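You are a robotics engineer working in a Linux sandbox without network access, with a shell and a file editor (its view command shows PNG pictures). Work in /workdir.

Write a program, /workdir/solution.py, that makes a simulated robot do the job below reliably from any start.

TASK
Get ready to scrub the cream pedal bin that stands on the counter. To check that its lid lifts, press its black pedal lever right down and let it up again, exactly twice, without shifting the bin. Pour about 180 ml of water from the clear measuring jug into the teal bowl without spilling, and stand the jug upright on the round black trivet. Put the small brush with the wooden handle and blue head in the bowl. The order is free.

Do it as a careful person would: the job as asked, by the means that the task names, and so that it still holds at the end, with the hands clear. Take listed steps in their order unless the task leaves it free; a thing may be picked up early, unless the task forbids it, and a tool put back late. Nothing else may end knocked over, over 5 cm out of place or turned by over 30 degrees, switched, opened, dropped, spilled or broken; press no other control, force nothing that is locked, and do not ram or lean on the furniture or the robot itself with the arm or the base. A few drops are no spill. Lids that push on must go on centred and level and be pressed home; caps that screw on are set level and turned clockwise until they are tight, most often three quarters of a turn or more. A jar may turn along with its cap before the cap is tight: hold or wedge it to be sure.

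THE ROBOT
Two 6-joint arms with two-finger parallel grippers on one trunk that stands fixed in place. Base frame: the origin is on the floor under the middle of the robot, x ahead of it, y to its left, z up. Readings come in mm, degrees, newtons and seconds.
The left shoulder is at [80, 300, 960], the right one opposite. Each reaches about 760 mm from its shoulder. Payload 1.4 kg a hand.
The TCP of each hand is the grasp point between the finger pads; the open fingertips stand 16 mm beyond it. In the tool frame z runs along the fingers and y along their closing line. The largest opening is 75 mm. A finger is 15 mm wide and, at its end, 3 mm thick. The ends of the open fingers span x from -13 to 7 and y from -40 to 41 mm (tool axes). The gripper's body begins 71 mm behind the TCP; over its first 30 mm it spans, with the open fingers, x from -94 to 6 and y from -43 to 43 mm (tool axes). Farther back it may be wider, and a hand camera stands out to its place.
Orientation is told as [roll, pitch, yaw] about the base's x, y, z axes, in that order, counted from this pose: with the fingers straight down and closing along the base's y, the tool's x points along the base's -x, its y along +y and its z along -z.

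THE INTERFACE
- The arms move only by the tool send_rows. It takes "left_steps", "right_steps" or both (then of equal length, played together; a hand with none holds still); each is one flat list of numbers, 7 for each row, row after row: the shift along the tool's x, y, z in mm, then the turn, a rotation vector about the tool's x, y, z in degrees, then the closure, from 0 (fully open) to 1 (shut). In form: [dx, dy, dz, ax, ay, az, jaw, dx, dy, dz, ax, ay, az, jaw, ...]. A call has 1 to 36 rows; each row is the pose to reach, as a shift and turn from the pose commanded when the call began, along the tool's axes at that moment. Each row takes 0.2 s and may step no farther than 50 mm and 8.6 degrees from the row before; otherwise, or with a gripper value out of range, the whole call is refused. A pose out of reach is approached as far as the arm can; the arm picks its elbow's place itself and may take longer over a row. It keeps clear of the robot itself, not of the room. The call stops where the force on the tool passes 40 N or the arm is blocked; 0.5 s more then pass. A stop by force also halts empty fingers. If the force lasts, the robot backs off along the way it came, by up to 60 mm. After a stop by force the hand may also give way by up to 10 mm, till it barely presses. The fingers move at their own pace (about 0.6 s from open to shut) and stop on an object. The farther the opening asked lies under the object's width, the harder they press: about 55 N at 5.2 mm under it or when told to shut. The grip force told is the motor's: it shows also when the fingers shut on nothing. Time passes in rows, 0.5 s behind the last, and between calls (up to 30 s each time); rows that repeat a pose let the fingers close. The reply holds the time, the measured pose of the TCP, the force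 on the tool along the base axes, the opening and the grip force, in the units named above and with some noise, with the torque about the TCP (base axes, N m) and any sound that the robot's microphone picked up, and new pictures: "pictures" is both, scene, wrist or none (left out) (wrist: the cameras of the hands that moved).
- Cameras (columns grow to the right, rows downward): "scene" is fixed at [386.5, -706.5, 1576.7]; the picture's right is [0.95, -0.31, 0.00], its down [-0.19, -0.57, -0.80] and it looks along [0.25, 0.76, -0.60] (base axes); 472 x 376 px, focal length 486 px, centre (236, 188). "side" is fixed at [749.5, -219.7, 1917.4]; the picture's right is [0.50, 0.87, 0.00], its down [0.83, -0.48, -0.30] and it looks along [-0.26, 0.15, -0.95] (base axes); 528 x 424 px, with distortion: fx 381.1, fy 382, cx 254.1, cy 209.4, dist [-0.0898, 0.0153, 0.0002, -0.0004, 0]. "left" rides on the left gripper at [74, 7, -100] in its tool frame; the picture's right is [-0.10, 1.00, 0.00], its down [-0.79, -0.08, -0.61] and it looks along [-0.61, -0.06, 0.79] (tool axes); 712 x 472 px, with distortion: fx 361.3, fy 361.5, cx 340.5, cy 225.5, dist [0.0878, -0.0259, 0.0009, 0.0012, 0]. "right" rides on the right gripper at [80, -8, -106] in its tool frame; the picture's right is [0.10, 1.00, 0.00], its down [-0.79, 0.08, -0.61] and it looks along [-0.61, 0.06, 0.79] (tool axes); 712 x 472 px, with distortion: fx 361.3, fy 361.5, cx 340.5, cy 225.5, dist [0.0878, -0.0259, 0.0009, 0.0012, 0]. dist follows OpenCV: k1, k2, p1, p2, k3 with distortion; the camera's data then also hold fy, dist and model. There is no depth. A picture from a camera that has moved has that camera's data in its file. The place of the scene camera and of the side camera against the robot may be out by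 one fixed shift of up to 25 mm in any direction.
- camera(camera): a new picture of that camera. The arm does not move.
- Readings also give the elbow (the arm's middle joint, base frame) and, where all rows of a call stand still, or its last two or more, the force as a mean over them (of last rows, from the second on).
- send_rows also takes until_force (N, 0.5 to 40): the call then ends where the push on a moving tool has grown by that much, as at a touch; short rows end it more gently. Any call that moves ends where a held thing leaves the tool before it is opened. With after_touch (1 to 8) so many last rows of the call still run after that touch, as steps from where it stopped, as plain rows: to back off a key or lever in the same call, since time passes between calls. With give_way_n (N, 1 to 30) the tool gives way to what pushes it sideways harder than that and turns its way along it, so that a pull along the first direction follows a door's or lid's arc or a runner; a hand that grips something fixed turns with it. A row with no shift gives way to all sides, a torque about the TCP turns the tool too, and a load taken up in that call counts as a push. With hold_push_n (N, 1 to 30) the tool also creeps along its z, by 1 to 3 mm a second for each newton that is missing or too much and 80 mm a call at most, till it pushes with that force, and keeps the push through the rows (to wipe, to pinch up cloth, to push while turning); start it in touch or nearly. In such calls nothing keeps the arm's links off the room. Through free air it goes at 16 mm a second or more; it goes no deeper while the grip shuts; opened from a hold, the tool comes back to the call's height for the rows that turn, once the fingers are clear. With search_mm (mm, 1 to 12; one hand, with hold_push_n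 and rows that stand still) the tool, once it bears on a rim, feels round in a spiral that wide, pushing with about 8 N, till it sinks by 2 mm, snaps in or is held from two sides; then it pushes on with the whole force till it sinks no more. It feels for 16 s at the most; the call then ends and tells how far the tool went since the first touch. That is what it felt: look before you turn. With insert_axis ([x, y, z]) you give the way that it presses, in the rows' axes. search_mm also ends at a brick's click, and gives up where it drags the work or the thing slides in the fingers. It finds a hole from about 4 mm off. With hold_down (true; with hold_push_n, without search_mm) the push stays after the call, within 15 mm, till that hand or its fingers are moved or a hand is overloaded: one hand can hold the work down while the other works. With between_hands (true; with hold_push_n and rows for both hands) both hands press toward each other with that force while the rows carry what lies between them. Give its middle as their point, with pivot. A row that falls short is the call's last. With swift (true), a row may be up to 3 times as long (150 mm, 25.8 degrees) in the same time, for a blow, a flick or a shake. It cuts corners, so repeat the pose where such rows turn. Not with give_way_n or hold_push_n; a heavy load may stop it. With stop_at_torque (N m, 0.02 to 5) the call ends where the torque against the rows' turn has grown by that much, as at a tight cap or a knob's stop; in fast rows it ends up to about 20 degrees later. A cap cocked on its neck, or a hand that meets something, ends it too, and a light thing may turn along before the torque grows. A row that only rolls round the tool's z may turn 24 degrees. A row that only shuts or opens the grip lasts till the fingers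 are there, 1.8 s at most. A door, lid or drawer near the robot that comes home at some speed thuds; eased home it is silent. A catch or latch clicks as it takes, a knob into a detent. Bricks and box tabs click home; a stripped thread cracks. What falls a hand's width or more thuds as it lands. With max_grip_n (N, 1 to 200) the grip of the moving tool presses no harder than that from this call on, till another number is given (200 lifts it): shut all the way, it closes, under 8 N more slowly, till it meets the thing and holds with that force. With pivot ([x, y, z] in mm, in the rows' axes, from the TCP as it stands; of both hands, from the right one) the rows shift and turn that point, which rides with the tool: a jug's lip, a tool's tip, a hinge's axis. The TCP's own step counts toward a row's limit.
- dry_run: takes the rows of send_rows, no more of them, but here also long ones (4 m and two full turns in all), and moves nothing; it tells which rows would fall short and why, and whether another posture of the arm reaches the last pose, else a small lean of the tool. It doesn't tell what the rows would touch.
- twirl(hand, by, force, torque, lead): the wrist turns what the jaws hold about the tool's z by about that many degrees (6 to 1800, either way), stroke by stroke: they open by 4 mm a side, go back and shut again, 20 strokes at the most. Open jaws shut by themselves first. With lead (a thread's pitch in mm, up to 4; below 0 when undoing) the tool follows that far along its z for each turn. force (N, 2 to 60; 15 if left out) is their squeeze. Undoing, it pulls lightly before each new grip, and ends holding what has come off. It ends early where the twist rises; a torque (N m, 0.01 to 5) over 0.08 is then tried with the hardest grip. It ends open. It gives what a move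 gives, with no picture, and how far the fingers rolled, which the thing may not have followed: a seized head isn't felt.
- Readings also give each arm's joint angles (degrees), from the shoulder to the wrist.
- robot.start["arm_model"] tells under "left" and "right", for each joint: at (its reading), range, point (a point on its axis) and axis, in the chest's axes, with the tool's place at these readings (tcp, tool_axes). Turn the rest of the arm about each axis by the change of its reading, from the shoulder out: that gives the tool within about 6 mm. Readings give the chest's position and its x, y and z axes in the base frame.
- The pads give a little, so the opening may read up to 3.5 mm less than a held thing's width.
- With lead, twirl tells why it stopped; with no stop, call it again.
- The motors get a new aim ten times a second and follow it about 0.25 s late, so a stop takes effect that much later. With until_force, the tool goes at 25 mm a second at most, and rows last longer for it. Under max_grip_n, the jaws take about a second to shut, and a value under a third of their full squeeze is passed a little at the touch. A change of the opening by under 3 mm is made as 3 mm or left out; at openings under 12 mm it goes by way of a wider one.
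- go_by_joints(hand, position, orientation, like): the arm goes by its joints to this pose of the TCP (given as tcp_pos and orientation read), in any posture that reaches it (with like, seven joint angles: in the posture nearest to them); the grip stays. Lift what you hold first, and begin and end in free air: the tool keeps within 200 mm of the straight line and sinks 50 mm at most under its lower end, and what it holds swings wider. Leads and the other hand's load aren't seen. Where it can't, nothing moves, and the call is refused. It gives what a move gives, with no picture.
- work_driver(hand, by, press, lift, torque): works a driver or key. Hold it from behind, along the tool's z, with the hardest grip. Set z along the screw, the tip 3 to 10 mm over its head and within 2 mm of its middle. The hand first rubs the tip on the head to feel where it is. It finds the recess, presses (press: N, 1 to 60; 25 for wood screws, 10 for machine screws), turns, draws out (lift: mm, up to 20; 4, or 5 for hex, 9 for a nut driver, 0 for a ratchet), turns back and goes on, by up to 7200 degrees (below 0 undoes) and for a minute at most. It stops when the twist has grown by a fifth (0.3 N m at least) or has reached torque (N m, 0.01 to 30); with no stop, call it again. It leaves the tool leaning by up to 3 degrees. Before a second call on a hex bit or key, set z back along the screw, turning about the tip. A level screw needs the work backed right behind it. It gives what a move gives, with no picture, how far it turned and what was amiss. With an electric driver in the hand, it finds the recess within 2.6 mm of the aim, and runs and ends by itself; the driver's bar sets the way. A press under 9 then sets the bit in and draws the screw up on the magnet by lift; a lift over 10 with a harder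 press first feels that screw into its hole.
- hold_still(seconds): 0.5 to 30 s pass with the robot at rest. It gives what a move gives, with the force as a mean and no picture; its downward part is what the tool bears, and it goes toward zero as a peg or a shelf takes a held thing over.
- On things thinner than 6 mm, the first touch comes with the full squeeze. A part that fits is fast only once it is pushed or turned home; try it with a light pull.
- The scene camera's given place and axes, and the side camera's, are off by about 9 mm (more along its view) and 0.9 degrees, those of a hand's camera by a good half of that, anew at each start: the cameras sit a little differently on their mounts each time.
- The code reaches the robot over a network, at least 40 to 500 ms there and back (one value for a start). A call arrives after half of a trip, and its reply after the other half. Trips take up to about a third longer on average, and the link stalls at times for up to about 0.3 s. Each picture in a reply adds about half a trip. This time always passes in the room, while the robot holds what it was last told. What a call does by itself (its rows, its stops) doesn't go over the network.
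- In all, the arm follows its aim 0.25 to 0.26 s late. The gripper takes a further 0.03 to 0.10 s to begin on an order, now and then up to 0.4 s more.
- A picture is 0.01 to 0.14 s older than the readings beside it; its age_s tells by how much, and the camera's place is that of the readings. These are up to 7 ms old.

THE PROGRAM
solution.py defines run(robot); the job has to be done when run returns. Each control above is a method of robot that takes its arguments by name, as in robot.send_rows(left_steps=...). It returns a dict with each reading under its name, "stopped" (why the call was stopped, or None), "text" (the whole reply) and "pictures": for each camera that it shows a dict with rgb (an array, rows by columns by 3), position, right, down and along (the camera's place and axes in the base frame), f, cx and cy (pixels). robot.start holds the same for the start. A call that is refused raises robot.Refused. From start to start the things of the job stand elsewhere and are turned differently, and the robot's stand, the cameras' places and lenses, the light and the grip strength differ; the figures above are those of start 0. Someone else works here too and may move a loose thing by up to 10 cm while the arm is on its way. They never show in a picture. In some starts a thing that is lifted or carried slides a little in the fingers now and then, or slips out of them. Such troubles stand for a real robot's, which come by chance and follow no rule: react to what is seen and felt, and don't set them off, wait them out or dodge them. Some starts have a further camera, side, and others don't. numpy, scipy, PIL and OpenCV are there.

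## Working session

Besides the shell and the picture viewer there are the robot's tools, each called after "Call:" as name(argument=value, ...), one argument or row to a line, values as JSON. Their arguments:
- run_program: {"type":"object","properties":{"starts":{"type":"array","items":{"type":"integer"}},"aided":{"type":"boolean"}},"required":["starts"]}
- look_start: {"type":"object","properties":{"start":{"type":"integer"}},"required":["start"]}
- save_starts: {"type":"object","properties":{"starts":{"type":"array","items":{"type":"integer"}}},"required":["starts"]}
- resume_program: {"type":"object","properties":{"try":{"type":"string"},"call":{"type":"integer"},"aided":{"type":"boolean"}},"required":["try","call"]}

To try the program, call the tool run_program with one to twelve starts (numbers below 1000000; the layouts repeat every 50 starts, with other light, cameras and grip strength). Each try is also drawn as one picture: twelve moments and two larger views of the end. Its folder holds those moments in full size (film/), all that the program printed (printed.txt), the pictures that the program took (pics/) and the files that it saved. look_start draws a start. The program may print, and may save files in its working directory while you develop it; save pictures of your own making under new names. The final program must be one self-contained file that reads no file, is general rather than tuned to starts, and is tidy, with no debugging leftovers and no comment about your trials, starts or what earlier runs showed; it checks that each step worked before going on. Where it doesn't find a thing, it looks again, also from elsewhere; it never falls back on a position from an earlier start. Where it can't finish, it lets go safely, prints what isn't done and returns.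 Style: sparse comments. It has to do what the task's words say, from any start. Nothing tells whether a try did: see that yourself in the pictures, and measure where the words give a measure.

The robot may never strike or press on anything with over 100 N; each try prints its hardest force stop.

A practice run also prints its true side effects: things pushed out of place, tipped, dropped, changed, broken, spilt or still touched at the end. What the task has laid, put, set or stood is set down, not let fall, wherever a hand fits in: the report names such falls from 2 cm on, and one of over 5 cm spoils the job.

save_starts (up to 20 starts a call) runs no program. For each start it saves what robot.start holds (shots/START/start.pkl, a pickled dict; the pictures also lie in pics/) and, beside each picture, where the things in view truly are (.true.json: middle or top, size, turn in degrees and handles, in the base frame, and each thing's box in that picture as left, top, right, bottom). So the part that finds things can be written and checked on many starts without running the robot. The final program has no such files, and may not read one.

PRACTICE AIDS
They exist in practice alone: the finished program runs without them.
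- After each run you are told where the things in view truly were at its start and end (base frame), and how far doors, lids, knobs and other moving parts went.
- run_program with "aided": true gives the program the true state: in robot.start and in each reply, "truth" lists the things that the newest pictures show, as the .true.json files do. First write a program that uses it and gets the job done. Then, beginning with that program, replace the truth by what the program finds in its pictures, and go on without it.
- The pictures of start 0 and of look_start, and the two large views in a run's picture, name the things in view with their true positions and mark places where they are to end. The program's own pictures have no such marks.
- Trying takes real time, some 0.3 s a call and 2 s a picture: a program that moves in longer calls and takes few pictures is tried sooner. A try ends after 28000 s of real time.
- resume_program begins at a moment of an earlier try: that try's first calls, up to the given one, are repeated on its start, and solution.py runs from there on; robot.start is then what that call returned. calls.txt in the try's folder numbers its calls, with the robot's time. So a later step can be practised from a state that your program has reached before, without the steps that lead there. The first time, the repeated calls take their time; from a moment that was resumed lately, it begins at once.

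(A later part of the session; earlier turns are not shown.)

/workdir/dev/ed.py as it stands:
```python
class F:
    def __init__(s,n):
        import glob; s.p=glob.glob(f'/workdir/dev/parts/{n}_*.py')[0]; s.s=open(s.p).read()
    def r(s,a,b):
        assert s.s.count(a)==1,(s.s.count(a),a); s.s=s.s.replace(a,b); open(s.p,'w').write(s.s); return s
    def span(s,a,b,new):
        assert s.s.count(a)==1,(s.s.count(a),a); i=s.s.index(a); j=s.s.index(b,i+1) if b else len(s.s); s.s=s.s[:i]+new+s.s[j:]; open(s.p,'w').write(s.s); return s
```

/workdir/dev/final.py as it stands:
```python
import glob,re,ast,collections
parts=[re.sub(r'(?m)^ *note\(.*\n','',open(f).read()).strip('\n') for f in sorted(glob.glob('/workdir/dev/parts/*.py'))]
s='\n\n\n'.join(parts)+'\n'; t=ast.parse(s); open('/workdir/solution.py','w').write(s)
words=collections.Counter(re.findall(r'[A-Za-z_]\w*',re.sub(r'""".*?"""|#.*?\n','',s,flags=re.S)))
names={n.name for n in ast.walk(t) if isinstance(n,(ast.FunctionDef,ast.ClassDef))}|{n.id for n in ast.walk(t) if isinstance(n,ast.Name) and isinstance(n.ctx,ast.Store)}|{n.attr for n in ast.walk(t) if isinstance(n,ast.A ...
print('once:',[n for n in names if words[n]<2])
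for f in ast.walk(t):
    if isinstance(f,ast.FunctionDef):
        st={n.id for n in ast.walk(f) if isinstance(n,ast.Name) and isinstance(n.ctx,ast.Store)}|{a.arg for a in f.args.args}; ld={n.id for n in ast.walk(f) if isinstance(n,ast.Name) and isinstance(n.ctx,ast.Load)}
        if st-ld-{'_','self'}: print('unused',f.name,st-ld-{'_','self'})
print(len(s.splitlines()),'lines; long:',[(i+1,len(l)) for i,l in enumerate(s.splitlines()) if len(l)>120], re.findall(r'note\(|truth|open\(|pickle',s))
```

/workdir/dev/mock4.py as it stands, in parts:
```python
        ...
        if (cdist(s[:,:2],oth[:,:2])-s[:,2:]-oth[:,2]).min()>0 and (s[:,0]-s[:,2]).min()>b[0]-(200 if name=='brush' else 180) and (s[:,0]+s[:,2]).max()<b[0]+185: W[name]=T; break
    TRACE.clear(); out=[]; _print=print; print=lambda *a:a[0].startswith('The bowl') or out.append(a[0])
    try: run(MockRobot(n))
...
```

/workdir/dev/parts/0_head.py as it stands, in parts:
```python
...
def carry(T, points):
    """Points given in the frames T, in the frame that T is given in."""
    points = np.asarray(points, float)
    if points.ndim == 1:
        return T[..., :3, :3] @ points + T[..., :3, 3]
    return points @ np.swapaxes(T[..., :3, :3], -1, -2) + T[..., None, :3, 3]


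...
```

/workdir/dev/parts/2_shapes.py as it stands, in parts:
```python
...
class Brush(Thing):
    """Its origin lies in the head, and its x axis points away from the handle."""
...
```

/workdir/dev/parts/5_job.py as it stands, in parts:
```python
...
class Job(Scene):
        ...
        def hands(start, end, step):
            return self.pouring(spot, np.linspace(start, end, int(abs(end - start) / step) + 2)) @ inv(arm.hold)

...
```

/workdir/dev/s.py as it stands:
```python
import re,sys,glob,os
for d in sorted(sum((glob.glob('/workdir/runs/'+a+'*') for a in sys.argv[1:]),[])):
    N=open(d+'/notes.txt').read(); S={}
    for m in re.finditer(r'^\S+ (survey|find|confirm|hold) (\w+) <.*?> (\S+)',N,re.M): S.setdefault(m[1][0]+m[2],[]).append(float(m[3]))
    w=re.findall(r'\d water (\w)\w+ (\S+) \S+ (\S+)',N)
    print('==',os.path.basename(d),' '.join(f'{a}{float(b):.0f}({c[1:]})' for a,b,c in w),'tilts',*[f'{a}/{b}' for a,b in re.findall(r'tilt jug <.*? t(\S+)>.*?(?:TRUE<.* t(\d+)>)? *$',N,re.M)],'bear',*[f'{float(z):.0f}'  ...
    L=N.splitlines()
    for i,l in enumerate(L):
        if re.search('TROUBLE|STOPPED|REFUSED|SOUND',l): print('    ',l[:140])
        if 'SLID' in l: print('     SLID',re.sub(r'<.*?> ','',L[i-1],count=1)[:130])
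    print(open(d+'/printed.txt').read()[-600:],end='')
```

Call:
run_program(
  starts=[742,792,842,745,795,845],
  aided=true,
)

```text
start 742: the program ran to its end; ended at 474 s after 227 calls; force stops 0; side effects: none; picture: runs/071_start742/film.png
truly, at the start (base frame, mm): pedal middle [570.0, 250.0, 954.0], turned to -0.0 degrees (shut 0.0, open 6.0); measuring jug middle [730.0, -165.0, 987.0], turned -90.0 degrees; teal bowl middle [630.0, 30.0, 949.0], turned -90.0 degrees; trivet top [535.0, -296.0, 933.0], turned -7.0 degrees; pastry brush middle [539.0, -127.0, 921.0], turned 158.0 degrees; trivet middle [535.0, -296.0, 924.0], turned -7.0 degrees; pedal bin middle [720.0, 250.0, 1087.0], turned -90.0 degrees; mushroom gills middle [571.0, -524.0, 940.0], turned -90.0 degrees; mushroom gills middle [563.0, -534.0, 940.0], turned -90.0 degrees; mushroom gills middle [590.0, -521.0, 940.0], turned -90.0 degrees; mushroom gills middle [562.0, -556.0, 940.0], turned -90.0 degrees; front right burner knob middle [574.0, 620.0, 848.0], turned to 0.0 degrees (shut 0.0, open 190.0); mushroom gills middle [609.0, -524.0, 940.0], turned -90.0 degrees; mushroom gills middle [566.0, -572.0, 940.0], turned -90.0 degrees; portobello mushroom middle [590.0, -550.0, 933.0], turned -90.0 degrees; mushroom stem middle [590.0, -550.0, 951.0], turned -90.0 degrees
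truly, at the end (base frame, mm): pedal middle [570.0, 250.0, 954.0], turned to -0.0 degrees (shut 0.0, open 6.0); measuring jug middle [545.0, -312.0, 1005.0], turned -72.0 degrees; teal bowl middle [630.0, 30.0, 949.0], turned -90.0 degrees; trivet top [535.0, -296.0, 933.0], turned -7.0 degrees; pastry brush middle [595.0, 51.0, 979.0], turned -29.0 degrees; mushroom gills middle [563.0, -534.0, 940.0], turned -90.0 degrees; trivet middle [535.0, -296.0, 924.0], turned -7.0 degrees; mushroom gills middle [562.0, -556.0, 940.0], turned -90.0 degrees; mushroom gills middle [571.0, -524.0, 940.0], turned -90.0 degrees; mushroom gills middle [566.0, -572.0, 940.0], turned -90.0 degrees; mushroom gills middle [590.0, -521.0, 940.0], turned -90.0 degrees; mushroom stem middle [590.0, -550.0, 951.0], turned -90.0 degrees; mushroom gills middle [578.0, -578.0, 940.0], turned -90.0 degrees; portobello mushroom middle [590.0, -550.0, 933.0], turned -90.0 degrees; mushroom gills middle [609.0, -524.0, 940.0], turned -90.0 degrees; mushroom gills middle [602.0, -578.0, 940.0], turned -90.0 degrees
truly, parts that move: pedal turns from 0 (shut) to 6 (open) degrees: -0 at the start, -0 to 6.5 on the way, -0 at the end; front right burner knob turns from 0 (shut) to 190 (open) degrees: 0 at the start, 0 to 0 on the way, 0 at the end; pedal bin lid turns from 0 (shut) to 94 (open) degrees: -0 at the start, -0 to -0 on the way, -0 at the end; top kitchen unit drawer slides from 0 (shut) to 635 (open) mm: 0 at the start, 0 to 0 on the way, 0 at the end; second kitchen unit drawer slides from 0 (shut) to 635 (open) mm: 0 at the start, 0 to 0 on the way, 0 at the end
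About 177 ml are poured; the bowl's waterline reads 176 ml.

start 792: the program ran to its end; ended at 634 s after 283 calls; force stops 0; side effects: none; picture: runs/071_start792/film.png
truly, at the start (base frame, mm): pedal middle [570.0, 250.0, 954.0], turned to -0.0 degrees (shut 0.0, open 6.0); measuring jug middle [730.0, -165.0, 987.0], turned -90.0 degrees; teal bowl middle [630.0, 30.0, 949.0], turned -90.0 degrees; trivet top [535.0, -296.0, 933.0], turned -7.0 degrees; pastry brush middle [539.0, -127.0, 921.0], turned 158.0 degrees; trivet middle [535.0, -296.0, 924.0], turned -7.0 degrees; pedal bin middle [720.0, 250.0, 1087.0], turned -90.0 degrees; mushroom gills middle [571.0, -524.0, 940.0], turned -90.0 degrees; mushroom gills middle [563.0, -534.0, 940.0], turned -90.0 degrees; mushroom gills middle [590.0, -521.0, 940.0], turned -90.0 degrees; mushroom gills middle [562.0, -556.0, 940.0], turned -90.0 degrees; front right burner knob middle [574.0, 620.0, 848.0], turned to 0.0 degrees (shut 0.0, open 190.0); mushroom gills middle [609.0, -524.0, 940.0], turned -90.0 degrees; mushroom gills middle [566.0, -572.0, 940.0], turned -90.0 degrees; portobello mushroom middle [590.0, -550.0, 933.0], turned -90.0 degrees; mushroom stem middle [590.0, -550.0, 951.0], turned -90.0 degrees
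truly, at the end (base frame, mm): pedal middle [570.0, 250.0, 954.0], turned to -0.0 degrees (shut 0.0, open 6.0); measuring jug middle [550.0, -313.0, 1005.0], turned -71.0 degrees; teal bowl middle [630.0, 30.0, 949.0], turned -90.0 degrees; trivet top [535.0, -296.0, 933.0], turned -7.0 degrees; pastry brush middle [590.0, 53.0, 976.0], turned -30.0 degrees; mushroom gills middle [563.0, -534.0, 940.0], turned -90.0 degrees; trivet middle [535.0, -296.0, 924.0], turned -7.0 degrees; mushroom gills middle [562.0, -556.0, 940.0], turned -90.0 degrees; mushroom gills middle [571.0, -524.0, 940.0], turned -90.0 degrees; mushroom gills middle [566.0, -572.0, 940.0], turned -90.0 degrees; mushroom gills middle [590.0, -521.0, 940.0], turned -90.0 degrees; mushroom stem middle [590.0, -550.0, 951.0], turned -90.0 degrees; mushroom gills middle [578.0, -578.0, 940.0], turned -90.0 degrees; portobello mushroom middle [590.0, -550.0, 933.0], turned -90.0 degrees; mushroom gills middle [609.0, -524.0, 940.0], turned -90.0 degrees; mushroom gills middle [602.0, -578.0, 940.0], turned -90.0 degrees
truly, parts that move: pedal turns from 0 (shut) to 6 (open) degrees: -0 at the start, -0 to 6.5 on the way, -0 at the end; front right burner knob turns from 0 (shut) to 190 (open) degrees: 0 at the start, 0 to 0 on the way, 0 at the end; pedal bin lid turns from 0 (shut) to 94 (open) degrees: -0 at the start, -0 to -0 on the way, -0 at the end; top kitchen unit drawer slides from 0 (shut) to 635 (open) mm: 0 at the start, 0 to 0 on the way, 0 at the end; second kitchen unit drawer slides from 0 (shut) to 635 (open) mm: 0 at the start, 0 to 0 on the way, 0 at the end
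About 180 ml are poured; the bowl's waterline reads 177 ml.

start 842: the program ran to its end; ended at 520 s after 253 calls; force stops 0; side effects: none; picture: runs/071_start842/film.png
truly, at the start (base frame, mm): pedal middle [570.0, 250.0, 954.0], turned to -0.0 degrees (shut 0.0, open 6.0); measuring jug middle [730.0, -165.0, 987.0], turned -90.0 degrees; teal bowl middle [630.0, 30.0, 949.0], turned -90.0 degrees; trivet top [535.0, -296.0, 933.0], turned -7.0 degrees; pastry brush middle [539.0, -127.0, 921.0], turned 158.0 degrees; trivet middle [535.0, -296.0, 924.0], turned -7.0 degrees; pedal bin middle [720.0, 250.0, 1087.0], turned -90.0 degrees; mushroom gills middle [571.0, -524.0, 940.0], turned -90.0 degrees; mushroom gills middle [563.0, -534.0, 940.0], turned -90.0 degrees; mushroom gills middle [590.0, -521.0, 940.0], turned -90.0 degrees; mushroom gills middle [562.0, -556.0, 940.0], turned -90.0 degrees; front right burner knob middle [574.0, 620.0, 848.0], turned to 0.0 degrees (shut 0.0, open 190.0); mushroom gills middle [609.0, -524.0, 940.0], turned -90.0 degrees; mushroom gills middle [566.0, -572.0, 940.0], turned -90.0 degrees; portobello mushroom middle [590.0, -550.0, 933.0], turned -90.0 degrees; mushroom stem middle [590.0, -550.0, 951.0], turned -90.0 degrees
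truly, at the end (base frame, mm): pedal middle [570.0, 250.0, 954.0], turned to -0.0 degrees (shut 0.0, open 6.0); measuring jug middle [550.0, -312.0, 1005.0], turned -73.0 degrees; teal bowl middle [630.0, 30.0, 949.0], turned -90.0 degrees; trivet top [535.0, -296.0, 933.0], turned -7.0 degrees; pastry brush middle [591.0, 52.0, 977.0], turned -30.0 degrees; mushroom gills middle [563.0, -534.0, 940.0], turned -90.0 degrees; trivet middle [535.0, -296.0, 924.0], turned -7.0 degrees; mushroom gills middle [562.0, -556.0, 940.0], turned -90.0 degrees; mushroom gills middle [571.0, -524.0, 940.0], turned -90.0 degrees; mushroom gills middle [566.0, -572.0, 940.0], turned -90.0 degrees; mushroom gills middle [590.0, -521.0, 940.0], turned -90.0 degrees; mushroom stem middle [590.0, -550.0, 951.0], turned -90.0 degrees; mushroom gills middle [578.0, -578.0, 940.0], turned -90.0 degrees; portobello mushroom middle [590.0, -550.0, 933.0], turned -90.0 degrees; mushroom gills middle [609.0, -524.0, 940.0], turned -90.0 degrees; mushroom gills middle [602.0, -578.0, 940.0], turned -90.0 degrees
truly, parts that move: pedal turns from 0 (shut) to 6 (open) degrees: -0 at the start, -0 to 6.5 on the way, -0 at the end; front right burner knob turns from 0 (shut) to 190 (open) degrees: 0 at the start, 0 to 0 on the way, 0 at the end; pedal bin lid turns from 0 (shut) to 94 (open) degrees: -0 at the start, -0 to -0 on the way, -0 at the end; top kitchen unit drawer slides from 0 (shut) to 635 (open) mm: 0 at the start, 0 to 0 on the way, 0 at the end; second kitchen unit drawer slides from 0 (shut) to 635 (open) mm: 0 at the start, 0 to 0 on the way, 0 at the end
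About 178 ml are poured; the bowl's waterline reads 177 ml.

start 745: the program ran to its end; ended at 525 s after 185 calls; force stops 0; side effects: none; picture: runs/071_start745/film.png
truly, at the start (base frame, mm): pedal middle [520.0, 200.0, 954.0], turned to -0.0 degrees (shut 0.0, open 6.0); measuring jug middle [680.0, -215.0, 987.0], turned -90.0 degrees; teal bowl middle [580.0, -20.0, 949.0], turned -90.0 degrees; trivet top [491.0, -369.0, 933.0], turned -173.0 degrees; pastry brush middle [495.0, -180.0, 921.0], turned -153.0 degrees; trivet middle [491.0, -369.0, 924.0], turned -173.0 degrees; front right burner knob middle [524.0, 570.0, 848.0], turned to 0.0 degrees (shut 0.0, open 190.0); mushroom gills middle [521.0, -574.0, 940.0], turned -90.0 degrees; mushroom gills middle [513.0, -584.0, 940.0], turned -90.0 degrees; mushroom gills middle [540.0, -571.0, 940.0], turned -90.0 degrees; mushroom gills middle [512.0, -606.0, 940.0], turned -90.0 degrees; mushroom gills middle [559.0, -574.0, 940.0], turned -90.0 degrees; portobello mushroom middle [540.0, -600.0, 933.0], turned -90.0 degrees; mushroom stem middle [540.0, -600.0, 951.0], turned -90.0 degrees; mushroom gills middle [516.0, -622.0, 940.0], turned -90.0 degrees; pedal bin middle [670.0, 200.0, 1087.0], turned -90.0 degrees
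truly, at the end (base frame, mm): pedal middle [520.0, 200.0, 954.0], turned to -0.0 degrees (shut 0.0, open 6.0); measuring jug middle [505.0, -384.0, 1005.0], turned -62.0 degrees; teal bowl middle [580.0, -20.0, 949.0], turned -90.0 degrees; trivet top [491.0, -369.0, 933.0], turned -173.0 degrees; pastry brush middle [542.0, 0.0, 978.0], turned -30.0 degrees; trivet middle [491.0, -369.0, 924.0], turned -173.0 degrees; mushroom gills middle [513.0, -584.0, 940.0], turned -90.0 degrees; mushroom gills middle [521.0, -574.0, 940.0], turned -90.0 degrees; mushroom gills middle [512.0, -606.0, 940.0], turned -90.0 degrees; mushroom gills middle [540.0, -571.0, 940.0], turned -90.0 degrees; mushroom gills middle [516.0, -622.0, 940.0], turned -90.0 degrees; mushroom stem middle [540.0, -600.0, 951.0], turned -90.0 degrees; mushroom gills middle [559.0, -574.0, 940.0], turned -90.0 degrees; portobello mushroom middle [540.0, -600.0, 933.0], turned -90.0 degrees; mushroom gills middle [528.0, -628.0, 940.0], turned -90.0 degrees; mushroom gills middle [567.0, -584.0, 940.0], turned -90.0 degrees
truly, parts that move: pedal turns from 0 (shut) to 6 (open) degrees: -0 at the start, -0 to 6.5 on the way, -0 at the end; front right burner knob turns from 0 (shut) to 190 (open) degrees: 0 at the start, 0 to 0 on the way, 0 at the end; left pot cupboard door turns from 0 (shut) to 108 (open) degrees: 0 at the start, 0 to 0 on the way, 0 at the end; pedal bin lid turns from 0 (shut) to 94 (open) degrees: -0 at the start, -0 to -0 on the way, -0 at the end; top kitchen unit drawer slides from 0 (shut) to 635 (open) mm: 0 at the start, 0 to 0 on the way, 0 at the end; second kitchen unit drawer slides from 0 (shut) to 635 (open) mm: 0 at the start, 0 to 0 on the way, 0 at the end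; back right burner knob turns from 0 (shut) to 190 (open) degrees: 0 at the start, 0 to 0 on the way, 0 at the end
About 180 ml are poured; the bowl's waterline reads 178 ml.

start 795: the program ran to its end; ended at 448 s after 180 calls; force stops 0; side effects: none; picture: runs/071_start795/film.png
truly, at the start (base frame, mm): pedal middle [520.0, 200.0, 954.0], turned to -0.0 degrees (shut 0.0, open 6.0); measuring jug middle [680.0, -215.0, 987.0], turned -90.0 degrees; teal bowl middle [580.0, -20.0, 949.0], turned -90.0 degrees; trivet top [491.0, -369.0, 933.0], turned -173.0 degrees; pastry brush middle [495.0, -180.0, 921.0], turned -153.0 degrees; trivet middle [491.0, -369.0, 924.0], turned -173.0 degrees; front right burner knob middle [524.0, 570.0, 848.0], turned to 0.0 degrees (shut 0.0, open 190.0); mushroom gills middle [521.0, -574.0, 940.0], turned -90.0 degrees; mushroom gills middle [513.0, -584.0, 940.0], turned -90.0 degrees; mushroom gills middle [540.0, -571.0, 940.0], turned -90.0 degrees; mushroom gills middle [512.0, -606.0, 940.0], turned -90.0 degrees; mushroom gills middle [559.0, -574.0, 940.0], turned -90.0 degrees; portobello mushroom middle [540.0, -600.0, 933.0], turned -90.0 degrees; mushroom stem middle [540.0, -600.0, 951.0], turned -90.0 degrees; mushroom gills middle [516.0, -622.0, 940.0], turned -90.0 degrees; pedal bin middle [670.0, 200.0, 1087.0], turned -90.0 degrees
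truly, at the end (base frame, mm): pedal middle [520.0, 200.0, 954.0], turned to -0.0 degrees (shut 0.0, open 6.0); measuring jug middle [507.0, -383.0, 1005.0], turned -62.0 degrees; teal bowl middle [580.0, -20.0, 949.0], turned -90.0 degrees; trivet top [491.0, -369.0, 933.0], turned -173.0 degrees; pastry brush middle [543.0, -1.0, 978.0], turned -30.0 degrees; trivet middle [491.0, -369.0, 924.0], turned -173.0 degrees; mushroom gills middle [513.0, -584.0, 940.0], turned -90.0 degrees; mushroom gills middle [521.0, -574.0, 940.0], turned -90.0 degrees; mushroom gills middle [512.0, -606.0, 940.0], turned -90.0 degrees; mushroom gills middle [540.0, -571.0, 940.0], turned -90.0 degrees; mushroom gills middle [516.0, -622.0, 940.0], turned -90.0 degrees; mushroom stem middle [540.0, -600.0, 951.0], turned -90.0 degrees; mushroom gills middle [559.0, -574.0, 940.0], turned -90.0 degrees; portobello mushroom middle [540.0, -600.0, 933.0], turned -90.0 degrees; mushroom gills middle [528.0, -628.0, 940.0], turned -90.0 degrees; mushroom gills middle [567.0, -584.0, 940.0], turned -90.0 degrees
truly, parts that move: pedal turns from 0 (shut) to 6 (open) degrees: -0 at the start, -0 to 6.5 on the way, -0 at the end; front right burner knob turns from 0 (shut) to 190 (open) degrees: 0 at the start, 0 to 0 on the way, 0 at the end; left pot cupboard door turns from 0 (shut) to 108 (open) degrees: 0 at the start, 0 to 0 on the way, 0 at the end; pedal bin lid turns from 0 (shut) to 94 (open) degrees: -0 at the start, -0 to -0 on the way, -0 at the end; top kitchen unit drawer slides from 0 (shut) to 635 (open) mm: 0 at the start, 0 to 0 on the way, 0 at the end; second kitchen unit drawer slides from 0 (shut) to 635 (open) mm: 0 at the start, 0 to 0 on the way, 0 at the end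; back right burner knob turns from 0 (shut) to 190 (open) degrees: 0 at the start, 0 to 0 on the way, 0 at the end
About 185 ml are poured; the bowl's waterline reads 176 ml.

start 845: the program ran to its end; ended at 418 s after 190 calls; force stops 0; side effects: none; picture: runs/071_start845/film.png
truly, at the start (base frame, mm): pedal middle [520.0, 200.0, 954.0], turned to -0.0 degrees (shut 0.0, open 6.0); measuring jug middle [680.0, -215.0, 987.0], turned -90.0 degrees; teal bowl middle [580.0, -20.0, 949.0], turned -90.0 degrees; trivet top [491.0, -369.0, 933.0], turned -173.0 degrees; pastry brush middle [495.0, -180.0, 921.0], turned -153.0 degrees; trivet middle [491.0, -369.0, 924.0], turned -173.0 degrees; mushroom gills middle [521.0, -574.0, 940.0], turned -90.0 degrees; mushroom gills middle [513.0, -584.0, 940.0], turned -90.0 degrees; mushroom gills middle [540.0, -571.0, 940.0], turned -90.0 degrees; mushroom gills middle [512.0, -606.0, 940.0], turned -90.0 degrees; mushroom gills middle [559.0, -574.0, 940.0], turned -90.0 degrees; portobello mushroom middle [540.0, -600.0, 933.0], turned -90.0 degrees; mushroom stem middle [540.0, -600.0, 951.0], turned -90.0 degrees; mushroom gills middle [516.0, -622.0, 940.0], turned -90.0 degrees; mushroom gills middle [567.0, -584.0, 940.0], turned -90.0 degrees; pedal bin middle [670.0, 200.0, 1087.0], turned -90.0 degrees
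truly, at the end (base frame, mm): pedal middle [520.0, 200.0, 954.0], turned to -0.0 degrees (shut 0.0, open 6.0); measuring jug middle [507.0, -383.0, 1005.0], turned -63.0 degrees; teal bowl middle [580.0, -20.0, 949.0], turned -90.0 degrees; trivet top [491.0, -369.0, 933.0], turned -173.0 degrees; pastry brush middle [544.0, 2.0, 978.0], turned -30.0 degrees; trivet middle [491.0, -369.0, 924.0], turned -173.0 degrees; mushroom gills middle [513.0, -584.0, 940.0], turned -90.0 degrees; mushroom gills middle [521.0, -574.0, 940.0], turned -90.0 degrees; mushroom gills middle [512.0, -606.0, 940.0], turned -90.0 degrees; mushroom gills middle [540.0, -571.0, 940.0], turned -90.0 degrees; mushroom gills middle [516.0, -622.0, 940.0], turned -90.0 degrees; mushroom stem middle [540.0, -600.0, 951.0], turned -90.0 degrees; mushroom gills middle [559.0, -574.0, 940.0], turned -90.0 degrees; portobello mushroom middle [540.0, -600.0, 933.0], turned -90.0 degrees; mushroom gills middle [528.0, -628.0, 940.0], turned -90.0 degrees; mushroom gills middle [567.0, -584.0, 940.0], turned -90.0 degrees
truly, parts that move: pedal turns from 0 (shut) to 6 (open) degrees: -0 at the start, -0 to 6.5 on the way, -0 at the end; left pot cupboard door turns from 0 (shut) to 108 (open) degrees: 0 at the start, 0 to 0 on the way, 0 at the end; front right burner knob turns from 0 (shut) to 190 (open) degrees: 0 at the start, 0 to 0 on the way, 0 at the end; pedal bin lid turns from 0 (shut) to 94 (open) degrees: -0 at the start, -0 to -0 on the way, -0 at the end; top kitchen unit drawer slides from 0 (shut) to 635 (open) mm: 0 at the start, 0 to 0 on the way, 0 at the end; second kitchen unit drawer slides from 0 (shut) to 635 (open) mm: 0 at the start, 0 to 0 on the way, 0 at the end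; back right burner knob turns from 0 (shut) to 190 (open) degrees: 0 at the start, 0 to 0 on the way, 0 at the end
About 182 ml are poured; the bowl's waterline reads 177 ml.
```

```bash
cd /workdir; python dev/s.py 071; for s in 742 792 842 745 795 845; do echo "-- $s"; grep -h " take_brush\| turn \| lay \|put brush\|gripped brush" runs/071_start$s/notes.txt | cut -c1-140; done; echo; sed -n '/STEP putting/,$p' runs/071_start792/notes.txt | grep "confirm\|TROUBLE\| hold \|find brush" | cut -c1-170
```

```text
== 071_start742 j302(.31) j127(.33) b176(.45) tilts 69.2/69 70.6/71 bear -2 -30 9 -1 -29 8 low: hbrush0.25 cpu 143 time 474.4 
About 177 ml are poured; the bowl's waterline reads 176 ml.
== 071_start745 j245(.29) j69(.28) b178(.50) tilts 73.2/73 76.2/76 bear -1 -29 10 -2 -30 6 low: hjug0.22 cpu 137 time 525.1 
About 180 ml are poured; the bowl's waterline reads 178 ml.
== 071_start792 j246(.30) j68(.35) b177(.53) tilts 73.6/74 75.9/76 bear -2 -29 8 -2 -29 7 low: hjug0.26 hbrush0.27 cpu 163 time 633.9 
     SLID 105/24 hold jug 0.26 0.14 [0.08 -0.37 -8.3] [-1.5 -0.47 2.3] TRUE<675 -101 1048 y-68 t53>
     SLID 118/26 hold jug 0.30 0.16 [0.43 -2.4 -17.8] [3.2 -0.54 0.92] TRUE<542 -297 956 y109 t4>
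     156/39 STOPPED stopped in row 6 (right hand): the held thing left the tool; the commanded pose is now the measured one 
     157/39 TROUBLE stopped in row 6 (right hand): the held thing left the tool; the commanded pose is now the measured one 
     214/51 STOPPED stopped in row 6 (left hand): the held thing left the tool; the commanded pose is now the measured one 
     215/51 TROUBLE stopped in row 6 (left hand): the held thing left the tool; the commanded pose is now the measured one 
     238/57 STOPPED stopped in row 15 (left hand): the held thing left the tool; the commanded pose is now the measured one 
     239/57 TROUBLE stopped in row 15 (left hand): the held thing left the tool; the commanded pose is now the measured one 
About 180 ml are poured; the bowl's waterline reads 177 ml.
== 071_start795 j266(.32) j90(.35) b176(.47) tilts 71.2/71 74.4/75 bear -2 -29 8 -2 -29 8 low: hbrush0.25 cpu 147 time 447.8 
About 185 ml are poured; the bowl's waterline reads 176 ml.
== 071_start842 j302(.31) j126(.30) b177(.49) tilts 69.1/69 70.7/71 bear -2 -30 6 -2 -30 8 low: hjug0.24 cbrush0.13 hbrush0.23 cpu 154 time 519.7 
     208/44 TROUBLE the brush is no longer where it was 
About 178 ml are poured; the bowl's waterline reads 177 ml.
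== 071_start845 j259(.30) j85(.30) b177(.56) tilts 72.0/72 74.8/75 bear -2 -30 7 -2 -30 6 low: hjug0.24 hbrush0.28 cpu 143 time 417.6 
About 182 ml are poured; the bowl's waterline reads 177 ml.
-- 742
169/37 take_brush right 45 31.2 -135.0 40.0 -0.00 -1.0 
180/39 gripped brush 16.1 <-130.0 0.0 17.9 y0.3 t139.4> TRUE<470 -99 916 y158 t0>
182/40 turn <478.6 -120.2 915.0 y-90.0 t0.0> 12.7 430.6 27.0 14.3 
191/41 put brush <478.6 -120.2 915.0 y-90.0 t0.0> <479.0 -119.4 916.9 y-89.8 t0.4> TRUE<490 -121 914 y-90 t1>
198/43 take_brush left 45 14.0 -135.0 45.0 0.00 1.0 
210/45 gripped brush 16.3 <-142.3 -1.8 14.7 y-179.8 t134.6> TRUE<489 -121 916 y-90 t0>
212/46 lay <638.2 18.4 958.1 y-30.0 t14.0> 10.4 
218/48 put brush <639.1 17.8 958.1 y-30.0 t14.0> <639.7 17.5 960.3 y-29.9 t13.3> TRUE<659 16 958 y-29 t13>
-- 792
144/37 take_brush right 45 31.1 -115.0 40.0 0.00 -1.0 
155/39 gripped brush 15.6 <-109.8 0.6 17.8 y0.0 t139.3> TRUE<470 -99 916 y158 t0>
167/43 take_brush right 45 31.1 -135.0 40.0 0.00 -1.0 
180/45 gripped brush 16.0 <-129.0 -0.2 16.9 y0.2 t139.9> TRUE<470 -100 916 y159 t0>
182/46 turn <480.5 -119.7 915.0 y-90.0 t0.0> 11.9 432.5 27.0 13.7 
189/47 put brush <480.5 -119.7 915.0 y-90.0 t0.0> <481.1 -119.5 916.7 y-90.0 t0.6> TRUE<493 -121 914 y-91 t1>
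196/49 take_brush left 45 10.4 -135.0 45.0 0.00 1.0 
213/51 gripped brush 16.3 <-142.9 -0.8 14.7 y-179.7 t134.9> TRUE<493 -121 916 y-91 t0>
226/55 take_brush left 45 7.9 -135.0 45.0 0.00 1.0 
237/57 gripped brush 16.3 <-142.9 -0.4 16.0 y-179.6 t134.9> TRUE<491 -120 916 y-92 t0>
250/61 take_brush left 45 11.6 -150.0 45.0 0.00 1.0 
260/63 gripped brush 16.7 <-157.3 -1.5 15.8 y-179.9 t134.9> TRUE<511 -113 916 y-84 t0>
262/64 lay <638.5 18.9 958.1 y-30.0 t14.0> 11.2 
270/66 put brush <639.4 18.0 958.1 y-30.0 t14.0> <639.8 18.7 959.0 y-29.8 t13.6> TRUE<655 16 958 y-30 t13>
-- 842
164/37 take_brush right 45 30.6 -135.0 40.0 0.00 -1.00 
186/39 gripped brush 16.2 <-128.9 2.0 16.2 y0.1 t139.7> TRUE<471 -99 916 y157 t0>
188/40 turn <478.1 -119.2 915.0 y-90.0 t0.0> 12.7 430.1 27.0 14.4 
197/41 put brush <478.1 -119.2 915.0 y-90.0 t0.0> <477.9 -118.2 916.5 y-89.8 t0.6> TRUE<489 -121 914 y-91 t1>
204/43 take_brush left 45 12.5 -135.0 45.0 0.00 1.0 
223/50 take_brush left 30 6.7 -135.0 46.2 0.21 0.98 
236/52 gripped brush 16.2 <-143.2 -1.5 17.5 y168.5 t133.9> TRUE<532 -59 916 y-90 t0>
238/53 lay <637.6 18.8 958.1 y-30.0 t14.0> 9.8 
244/55 put brush <639.4 17.7 958.1 y-30.0 t14.0> <639.6 18.2 961.6 y-29.8 t13.8> TRUE<652 16 951 y-31 t19>
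-- 745
127/37 take_brush right 45 13.4 -135.0 30.0 -0.00 -1.0 
138/39 gripped brush 16.3 <-133.5 -2.1 17.0 y-0.0 t149.5> TRUE<429 -214 916 y-152 t0>
140/40 turn <439.9 -137.3 915.0 y-90.0 t0.0> 13.7 391.9 27.0 15.5 
148/41 put brush <439.9 -137.3 915.0 y-90.0 t0.0> <441.0 -136.7 916.9 y-89.8 t0.4> TRUE<439 -141 914 y-90 t1>
155/43 take_brush left 45 18.7 -150.0 45.0 0.00 1.00 
166/45 gripped brush 16.6 <-158.1 -1.0 16.0 y-179.6 t134.7> TRUE<440 -141 916 y-89 t0>
168/46 lay <599.6 -24.1 948.0 y-30.0 t19.3> 17.4 
176/48 put brush <600.6 -25.1 948.0 y-30.0 t19.3> <598.7 -24.8 952.7 y-30.0 t18.9> TRUE<604 -35 953 y-30 t18>
-- 795
117/37 take_brush right 45 23.6 -135.0 40.0 0.00 -1.0 
132/39 gripped brush 16.0 <-130.4 -0.2 17.1 y-0.1 t139.6> TRUE<428 -212 916 y-154 t0>
134/40 turn <442.0 -136.6 915.0 y-90.0 t0.0> 13.9 394.0 27.0 15.5 
140/41 put brush <442.0 -136.6 915.0 y-90.0 t0.0> <441.2 -136.2 916.4 y-90.0 t0.1> TRUE<440 -143 914 y-90 t1>
147/43 take_brush left 45 17.8 -150.0 45.0 0.00 1.0 
162/45 gripped brush 16.5 <-157.8 -0.4 15.1 y-179.6 t134.7> TRUE<439 -143 916 y-91 t0>
164/46 lay <600.7 -23.3 948.0 y-30.0 t19.3> 17.9 
171/48 put brush <601.3 -24.1 948.0 y-30.0 t19.3> <599.4 -23.8 956.8 y-29.9 t18.5> TRUE<605 -38 955 y-31 t18>
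-- 845
133/37 take_brush right 45 13.5 -135.0 30.0 -0.00 -1.0 
143/39 gripped brush 16.1 <-131.5 0.4 18.4 y-0.3 t149.9> TRUE<428 -212 916 y-154 t0>
145/40 turn <440.3 -161.1 915.0 y-90.0 t0.0> 13.7 392.3 27.0 15.5 
150/41 put brush <440.3 -161.1 915.0 y-90.0 t0.0> <440.0 -161.8 916.7 y-90.1 t0.4> TRUE<437 -170 915 y-91 t1>
157/43 take_brush left 45 16.3 -150.0 45.0 0.00 1.0 
168/45 gripped brush 16.4 <-155.8 -0.9 15.1 y-179.9 t134.4> TRUE<438 -171 916 y-90 t0>
170/46 lay <601.8 -22.8 948.0 y-30.0 t19.3> 16.3 
181/48 put brush <603.0 -23.8 948.0 y-30.0 t19.3> <601.5 -23.6 955.4 y-30.2 t18.7> TRUE<607 -34 955 y-30 t18>

144/37 find brush <459.7 -99.1 914.9 y157.8 t0.0> 0.41 [0.31 0.34 0.53 0.46] TRUE<470 -99 916 y158 t0>
148/38 confirm brush <458.9 -99.4 914.7 y158.3 t0.0> 0.32 1.1 [0.00 0.34 0.54 0.42] TRUE<470 -99 916 y158 t0>
150/39 confirm brush <458.3 -100.4 914.3 y158.7 t0.0> 0.29 1.8 [0.00 0.35 0.44 0.36] TRUE<470 -99 916 y158 t0>
157/39 TROUBLE stopped in row 6 (right hand): the held thing left the tool; the commanded pose is now the measured one 
167/43 find brush <459.5 -98.9 915.0 y157.8 t0.0> 0.41 [0.31 0.34 0.53 0.47] TRUE<470 -99 916 y158 t0>
172/44 confirm brush <458.0 -99.6 915.0 y158.5 t0.0> 0.33 1.9 [0.00 0.33 0.53 0.46] TRUE<470 -99 916 y158 t0>
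176/45 confirm brush <458.3 -97.8 914.6 y157.9 t0.0> 0.30 2.3 [0.00 0.34 0.46 0.41] TRUE<470 -99 916 y158 t0>
182/46 hold brush <459.2 -101.2 949.9 y158.8 t1.8> 0.27 0.27 [-1.2 0.10 -0.04] [0.08 -1.7 0.20] TRUE<470 -101 946 y159 t0>
186/47 hold brush <480.3 -121.2 954.4 y-90.3 t1.9> 0.27 0.27 [-0.29 0.13 0.36] [-0.25 -1.7 0.18] TRUE<492 -122 948 y-91 t1>
196/49 find brush <483.3 -122.5 915.4 y-90.1 t0.0> 0.40 [0.30 0.32 0.55 0.42] TRUE<493 -121 916 y-91 t0>
201/50 confirm brush <484.0 -117.9 916.1 y-90.5 t0.0> 0.44 5.1 [0.33 0.34 0.56 0.56] TRUE<493 -121 916 y-91 t0>
208/51 confirm brush <484.0 -116.2 915.7 y-90.6 t0.0> 0.43 6.8 [0.30 0.33 0.54 0.53] TRUE<493 -121 916 y-91 t0>
215/51 TROUBLE stopped in row 6 (left hand): the held thing left the tool; the commanded pose is now the measured one 
226/55 find brush <483.4 -120.7 915.0 y-91.0 t0.0> 0.41 [0.31 0.33 0.59 0.41] TRUE<491 -120 916 y-92 t0>
229/56 confirm brush <483.2 -117.1 916.0 y-91.5 t0.0> 0.44 3.8 [0.33 0.34 0.55 0.56] TRUE<491 -120 916 y-92 t0>
232/57 confirm brush <483.5 -114.1 916.1 y-91.5 t0.0> 0.43 5.1 [0.31 0.33 0.54 0.54] TRUE<491 -120 916 y-92 t0>
239/57 TROUBLE stopped in row 15 (left hand): the held thing left the tool; the commanded pose is now the measured one 
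250/61 find brush <501.4 -113.1 914.7 y-84.4 t0.0> 0.41 [0.30 0.32 0.58 0.43] TRUE<509 -112 916 y-85 t0>
253/62 confirm brush <500.6 -109.4 915.8 y-84.8 t0.0> 0.44 4.0 [0.33 0.33 0.55 0.56] TRUE<509 -112 916 y-85 t0>
255/63 confirm brush <500.3 -106.7 915.8 y-85.0 t0.0> 0.43 5.0 [0.30 0.32 0.55 0.54] TRUE<509 -112 916 y-85 t0>
262/64 hold brush <500.7 -108.4 1004.5 y-84.9 t1.4> 0.32 0.32 [0.10 0.12 1.6] [-0.03 1.0 0.06] TRUE<510 -112 1004 y-85 t1>
264/65 hold brush <639.5 18.2 1000.7 y-30.1 t1.0> 0.28 0.28 [0.78 -0.11 -0.84] [0.35 0.14 0.18] TRUE<653 17 1000 y-30 t1>
268/66 confirm bowl <621.4 28.4 915.6 y0.0 t0.0> 0.35 1.4 [0.39 0.49 0.31 0.20] TRUE<630 30 949 y-90 t0>
277/68 find brush <637.2 18.7 943.0 y-30.3 t22.5> 0.39 [0.25 0.34 0.48 0.50] TRUE<649 19 943 y-30 t22>
281/70 find brush <637.0 18.6 943.0 y-30.4 t22.4> 0.38 [0.24 0.34 0.48 0.48] TRUE<649 19 943 y-30 t22>
```

View /workdir/runs/071_start792/film.png

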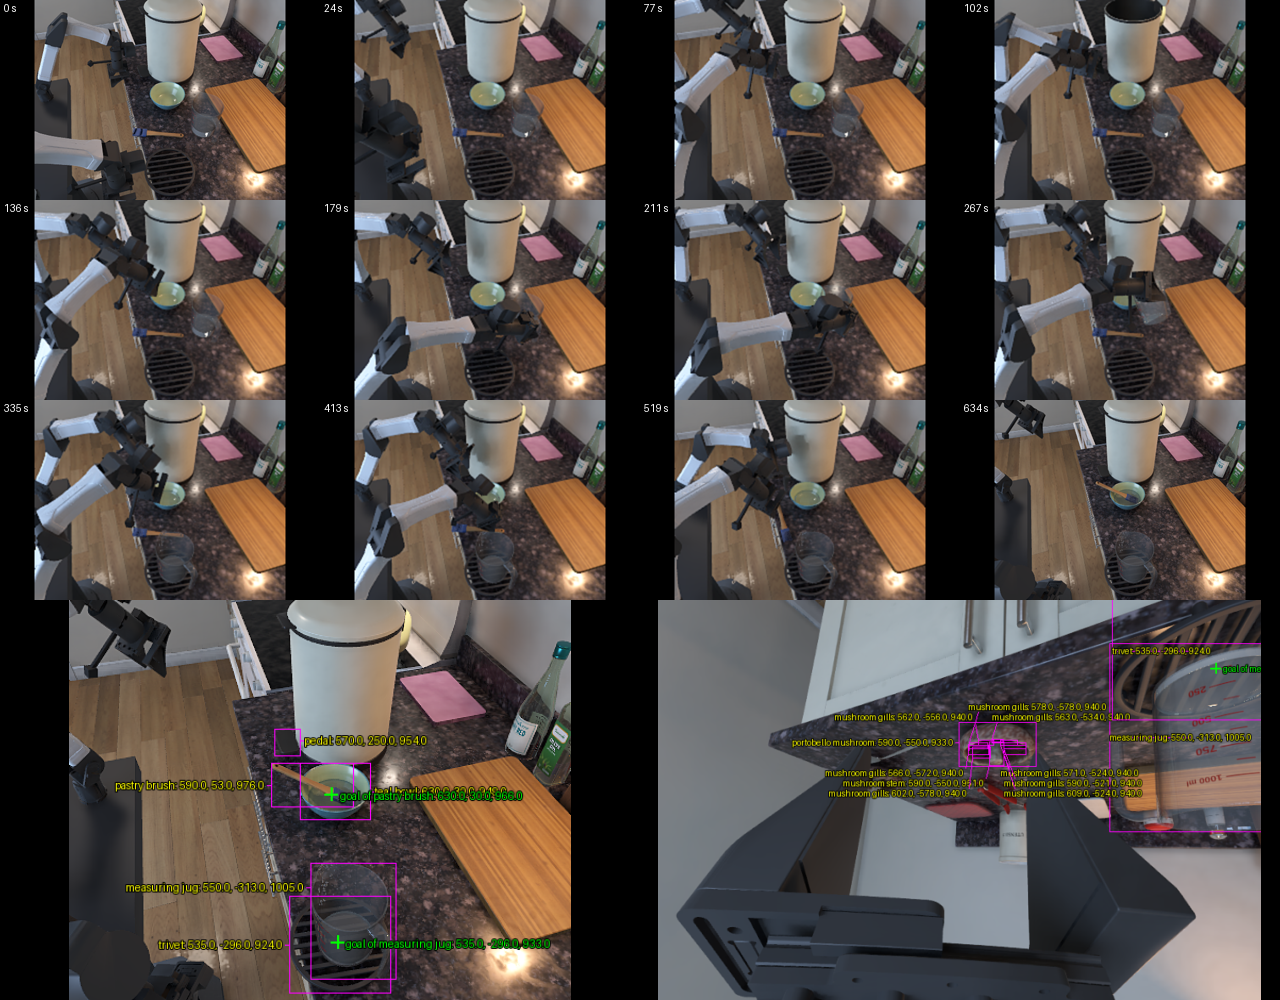

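```bash
cd /workdir && python - <<'E'
import sys; sys.path.insert(0,'dev')
from ed import F
f=F(5)
f.r('''        # The head may lie under the bowl's rim, so it swings out as it rises.
''','''        # As it rises, it swings out from under the bowl's rim and away from the counter's edge.
''')
f.r('''from_bowl), 14)
''','''from_bowl), 14)
        merit += 0.1 * np.minimum(carry(hands[:, -1] @ arm.hold, Brush.MIDDLE)[:, 0] - self.edge, 75)
''')
f.r("        for _ in range(6):\n            try:","        for _ in range(9):\n            try:")
E
sed -i "s/a\[0\].startswith('The bowl')/a[0].startswith('About')/" dev/mock.py dev/mock3.py dev/mock4.py
(python dev/mock.py "range(25)" "[0]" > /tmp/m1.txt & python dev/mock.py "range(25,50)" "[0]" > /tmp/m2.txt; wait); echo "layouts with trouble:"; cut -c1-400 /tmp/m1.txt /tmp/m2.txt
(python dev/mock3.py "range(40)" brush > /tmp/m1.txt & python dev/mock3.py "range(40)" bowl > /tmp/m2.txt; wait); cut -c1-300 /tmp/m1.txt /tmp/m2.txt; python dev/final.py
```

```text
layouts with trouble:
bad 0
13 26 [630 130] [94  1] Not done: pouring 180 ml into the bowl (no arm can both take the jug and pour with it)
18 26 [630 130] [95  4] Not done: pouring 180 ml into the bowl (no arm can both take the jug and pour with it)
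20 26 [630 130] [81 -7] Not done: pouring 180 ml into the bowl (no arm can both take the jug and pour with it)
32 26 [630 130] [ 96 -17] Not done: pouring 180 ml into the bowl (no arm can both take the jug and pour with it)
bad 4
once: []
unused details {'eye'}
unused tints {'eye', 'detailed'}
unused seat {'grasp'}
unused in_sight {'eye', 'points'}
unused tints {'detailed'}
unused tints {'eye', 'detailed'}
unused body {'eye'}
unused tints {'eye'}
unused details {'eye'}
unused tints {'detailed'}
1737 lines; long: [] []
```

```bash
cd /workdir && cp solution.py dev/final_072.py && cp -r dev/parts dev/parts_072; sed -n '/def turn_brush/,/def brush_in_bowl/p' solution.py; grep -n "^ *#\|  # " solution.py | grep -v -- "----" | cut -c1-150
```

```text
    def turn_brush(self):
        """Set the brush down on a free spot, lying so that a hand can take it from there to the bowl."""
        x, y, yaw = grid((48, 64, 80, 100, 125, 150), np.arange(-200, 151, 25), np.arange(-130, 131, 10)).T
        rests = standing(self.edge + x, self.bowl.place[1] + y, yaw) @ pose(-Brush.MIDDLE)
        skins = carry_balls(rests, Brush.skin)
        room = np.minimum(self.room(skins, [self.brush], 0), skins[..., 0].min(1) - self.edge) - 8
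        roomiest = room > min(0, room.max()) - 4
        rests, room = rests[roomiest], room[roomiest]
        ways = [Brush.stations(-135, 0, lean) for lean in (15, 25, 35, 45, 55)]
        ease_after = np.max([np.minimum(self.brush_ease(arm, rests[:, None] @ way), self.laying_ease(arm, way) + 4)
                             for arm, way in product(self.arms, ways)], 0)

        def setting_ease(arm, way):
            hands = rests[:, None] @ np.array([*way, pose(35 * Z) @ way[-1]])
            eases = np.array([self.brush_ease(arm, hands), ease_after, room])
            return eases.min(0) + 0.03 * (np.minimum(eases, 40) - 40).sum(0)

        grasp = self.brush_grasp(setting_ease)
        self.take_brush(grasp, 35)
        arm, stations, _ = grasp
        rest = rests[setting_ease(arm, stations).argmax()]
        self.bring(arm, pose(35 * Z) @ rest)
        self.put(arm, rest)
        self.find(self.brush)

    def brush_in_bowl(self):
157:STIFFNESS = vec(80, 80, 80, 10, 10, 10) * 1000 * np.pi / 180  # N mm per degree
158:FRICTION = vec(0.15, 0.45, 0.35, 0.25, 0.1, 0.2)  # degrees by which a joint trails its command
215:# The open right hand as its own camera sees it, in the tool frame; the left is its mirror image.
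227:ONE = 4096  # stands for 1.0 in a layer
330:    # Each test tells for each point how well it fits, up to 1, and whether it is in the picture.
497:    drag = 1.0  # how much holding it raises the joints' friction
576:        # Views disagree by some mm, which spoils a true fit more than a false one, so each also judges alone.
662:    FOOTING = 70.0  # this far from the counter's edge, its whole base is over the counter
671:    # The red scale above the water, and the bare wall beside it, as (heading, height).
708:# The ml that stay in the jug at each tilt.
716:    weights = vec(4, -2.5, 0.8, 2.5, -2.5)  # the ring is single, and the bars end at it
755:    # Place on the handle, yaw and lean of a hand. Over the head it stays steep, or the bristles blind its camera.
832:# Balls (x, y, z, radius) that cover a shut finger and the rest of the hand, in the tool frame.
838:# The wrist and its jutting motor, in the frame of the fourth joint.
916:            # At the end of its rows, an arm that sags this far would count as blocked and give way.
986:            touched_down = self.held and within(pose(12 * Z) @ self.goal, self.T, 15, 7)  # having slid unseen
1071:# Place, yaw, lean and roll of the left hand, short of the counter; the right hand mirrors them.
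1168:        # Branches grow from both ends, mostly upward and back, until two of them join.
1301:            # Seen through the held jug, a thing shows only faintly.
1560:        # The trivet may overhang the counter's edge, so the weight goes just beyond its middle.
1633:        # As it rises, it swings out from under the bowl's rim and away from the counter's edge.
```

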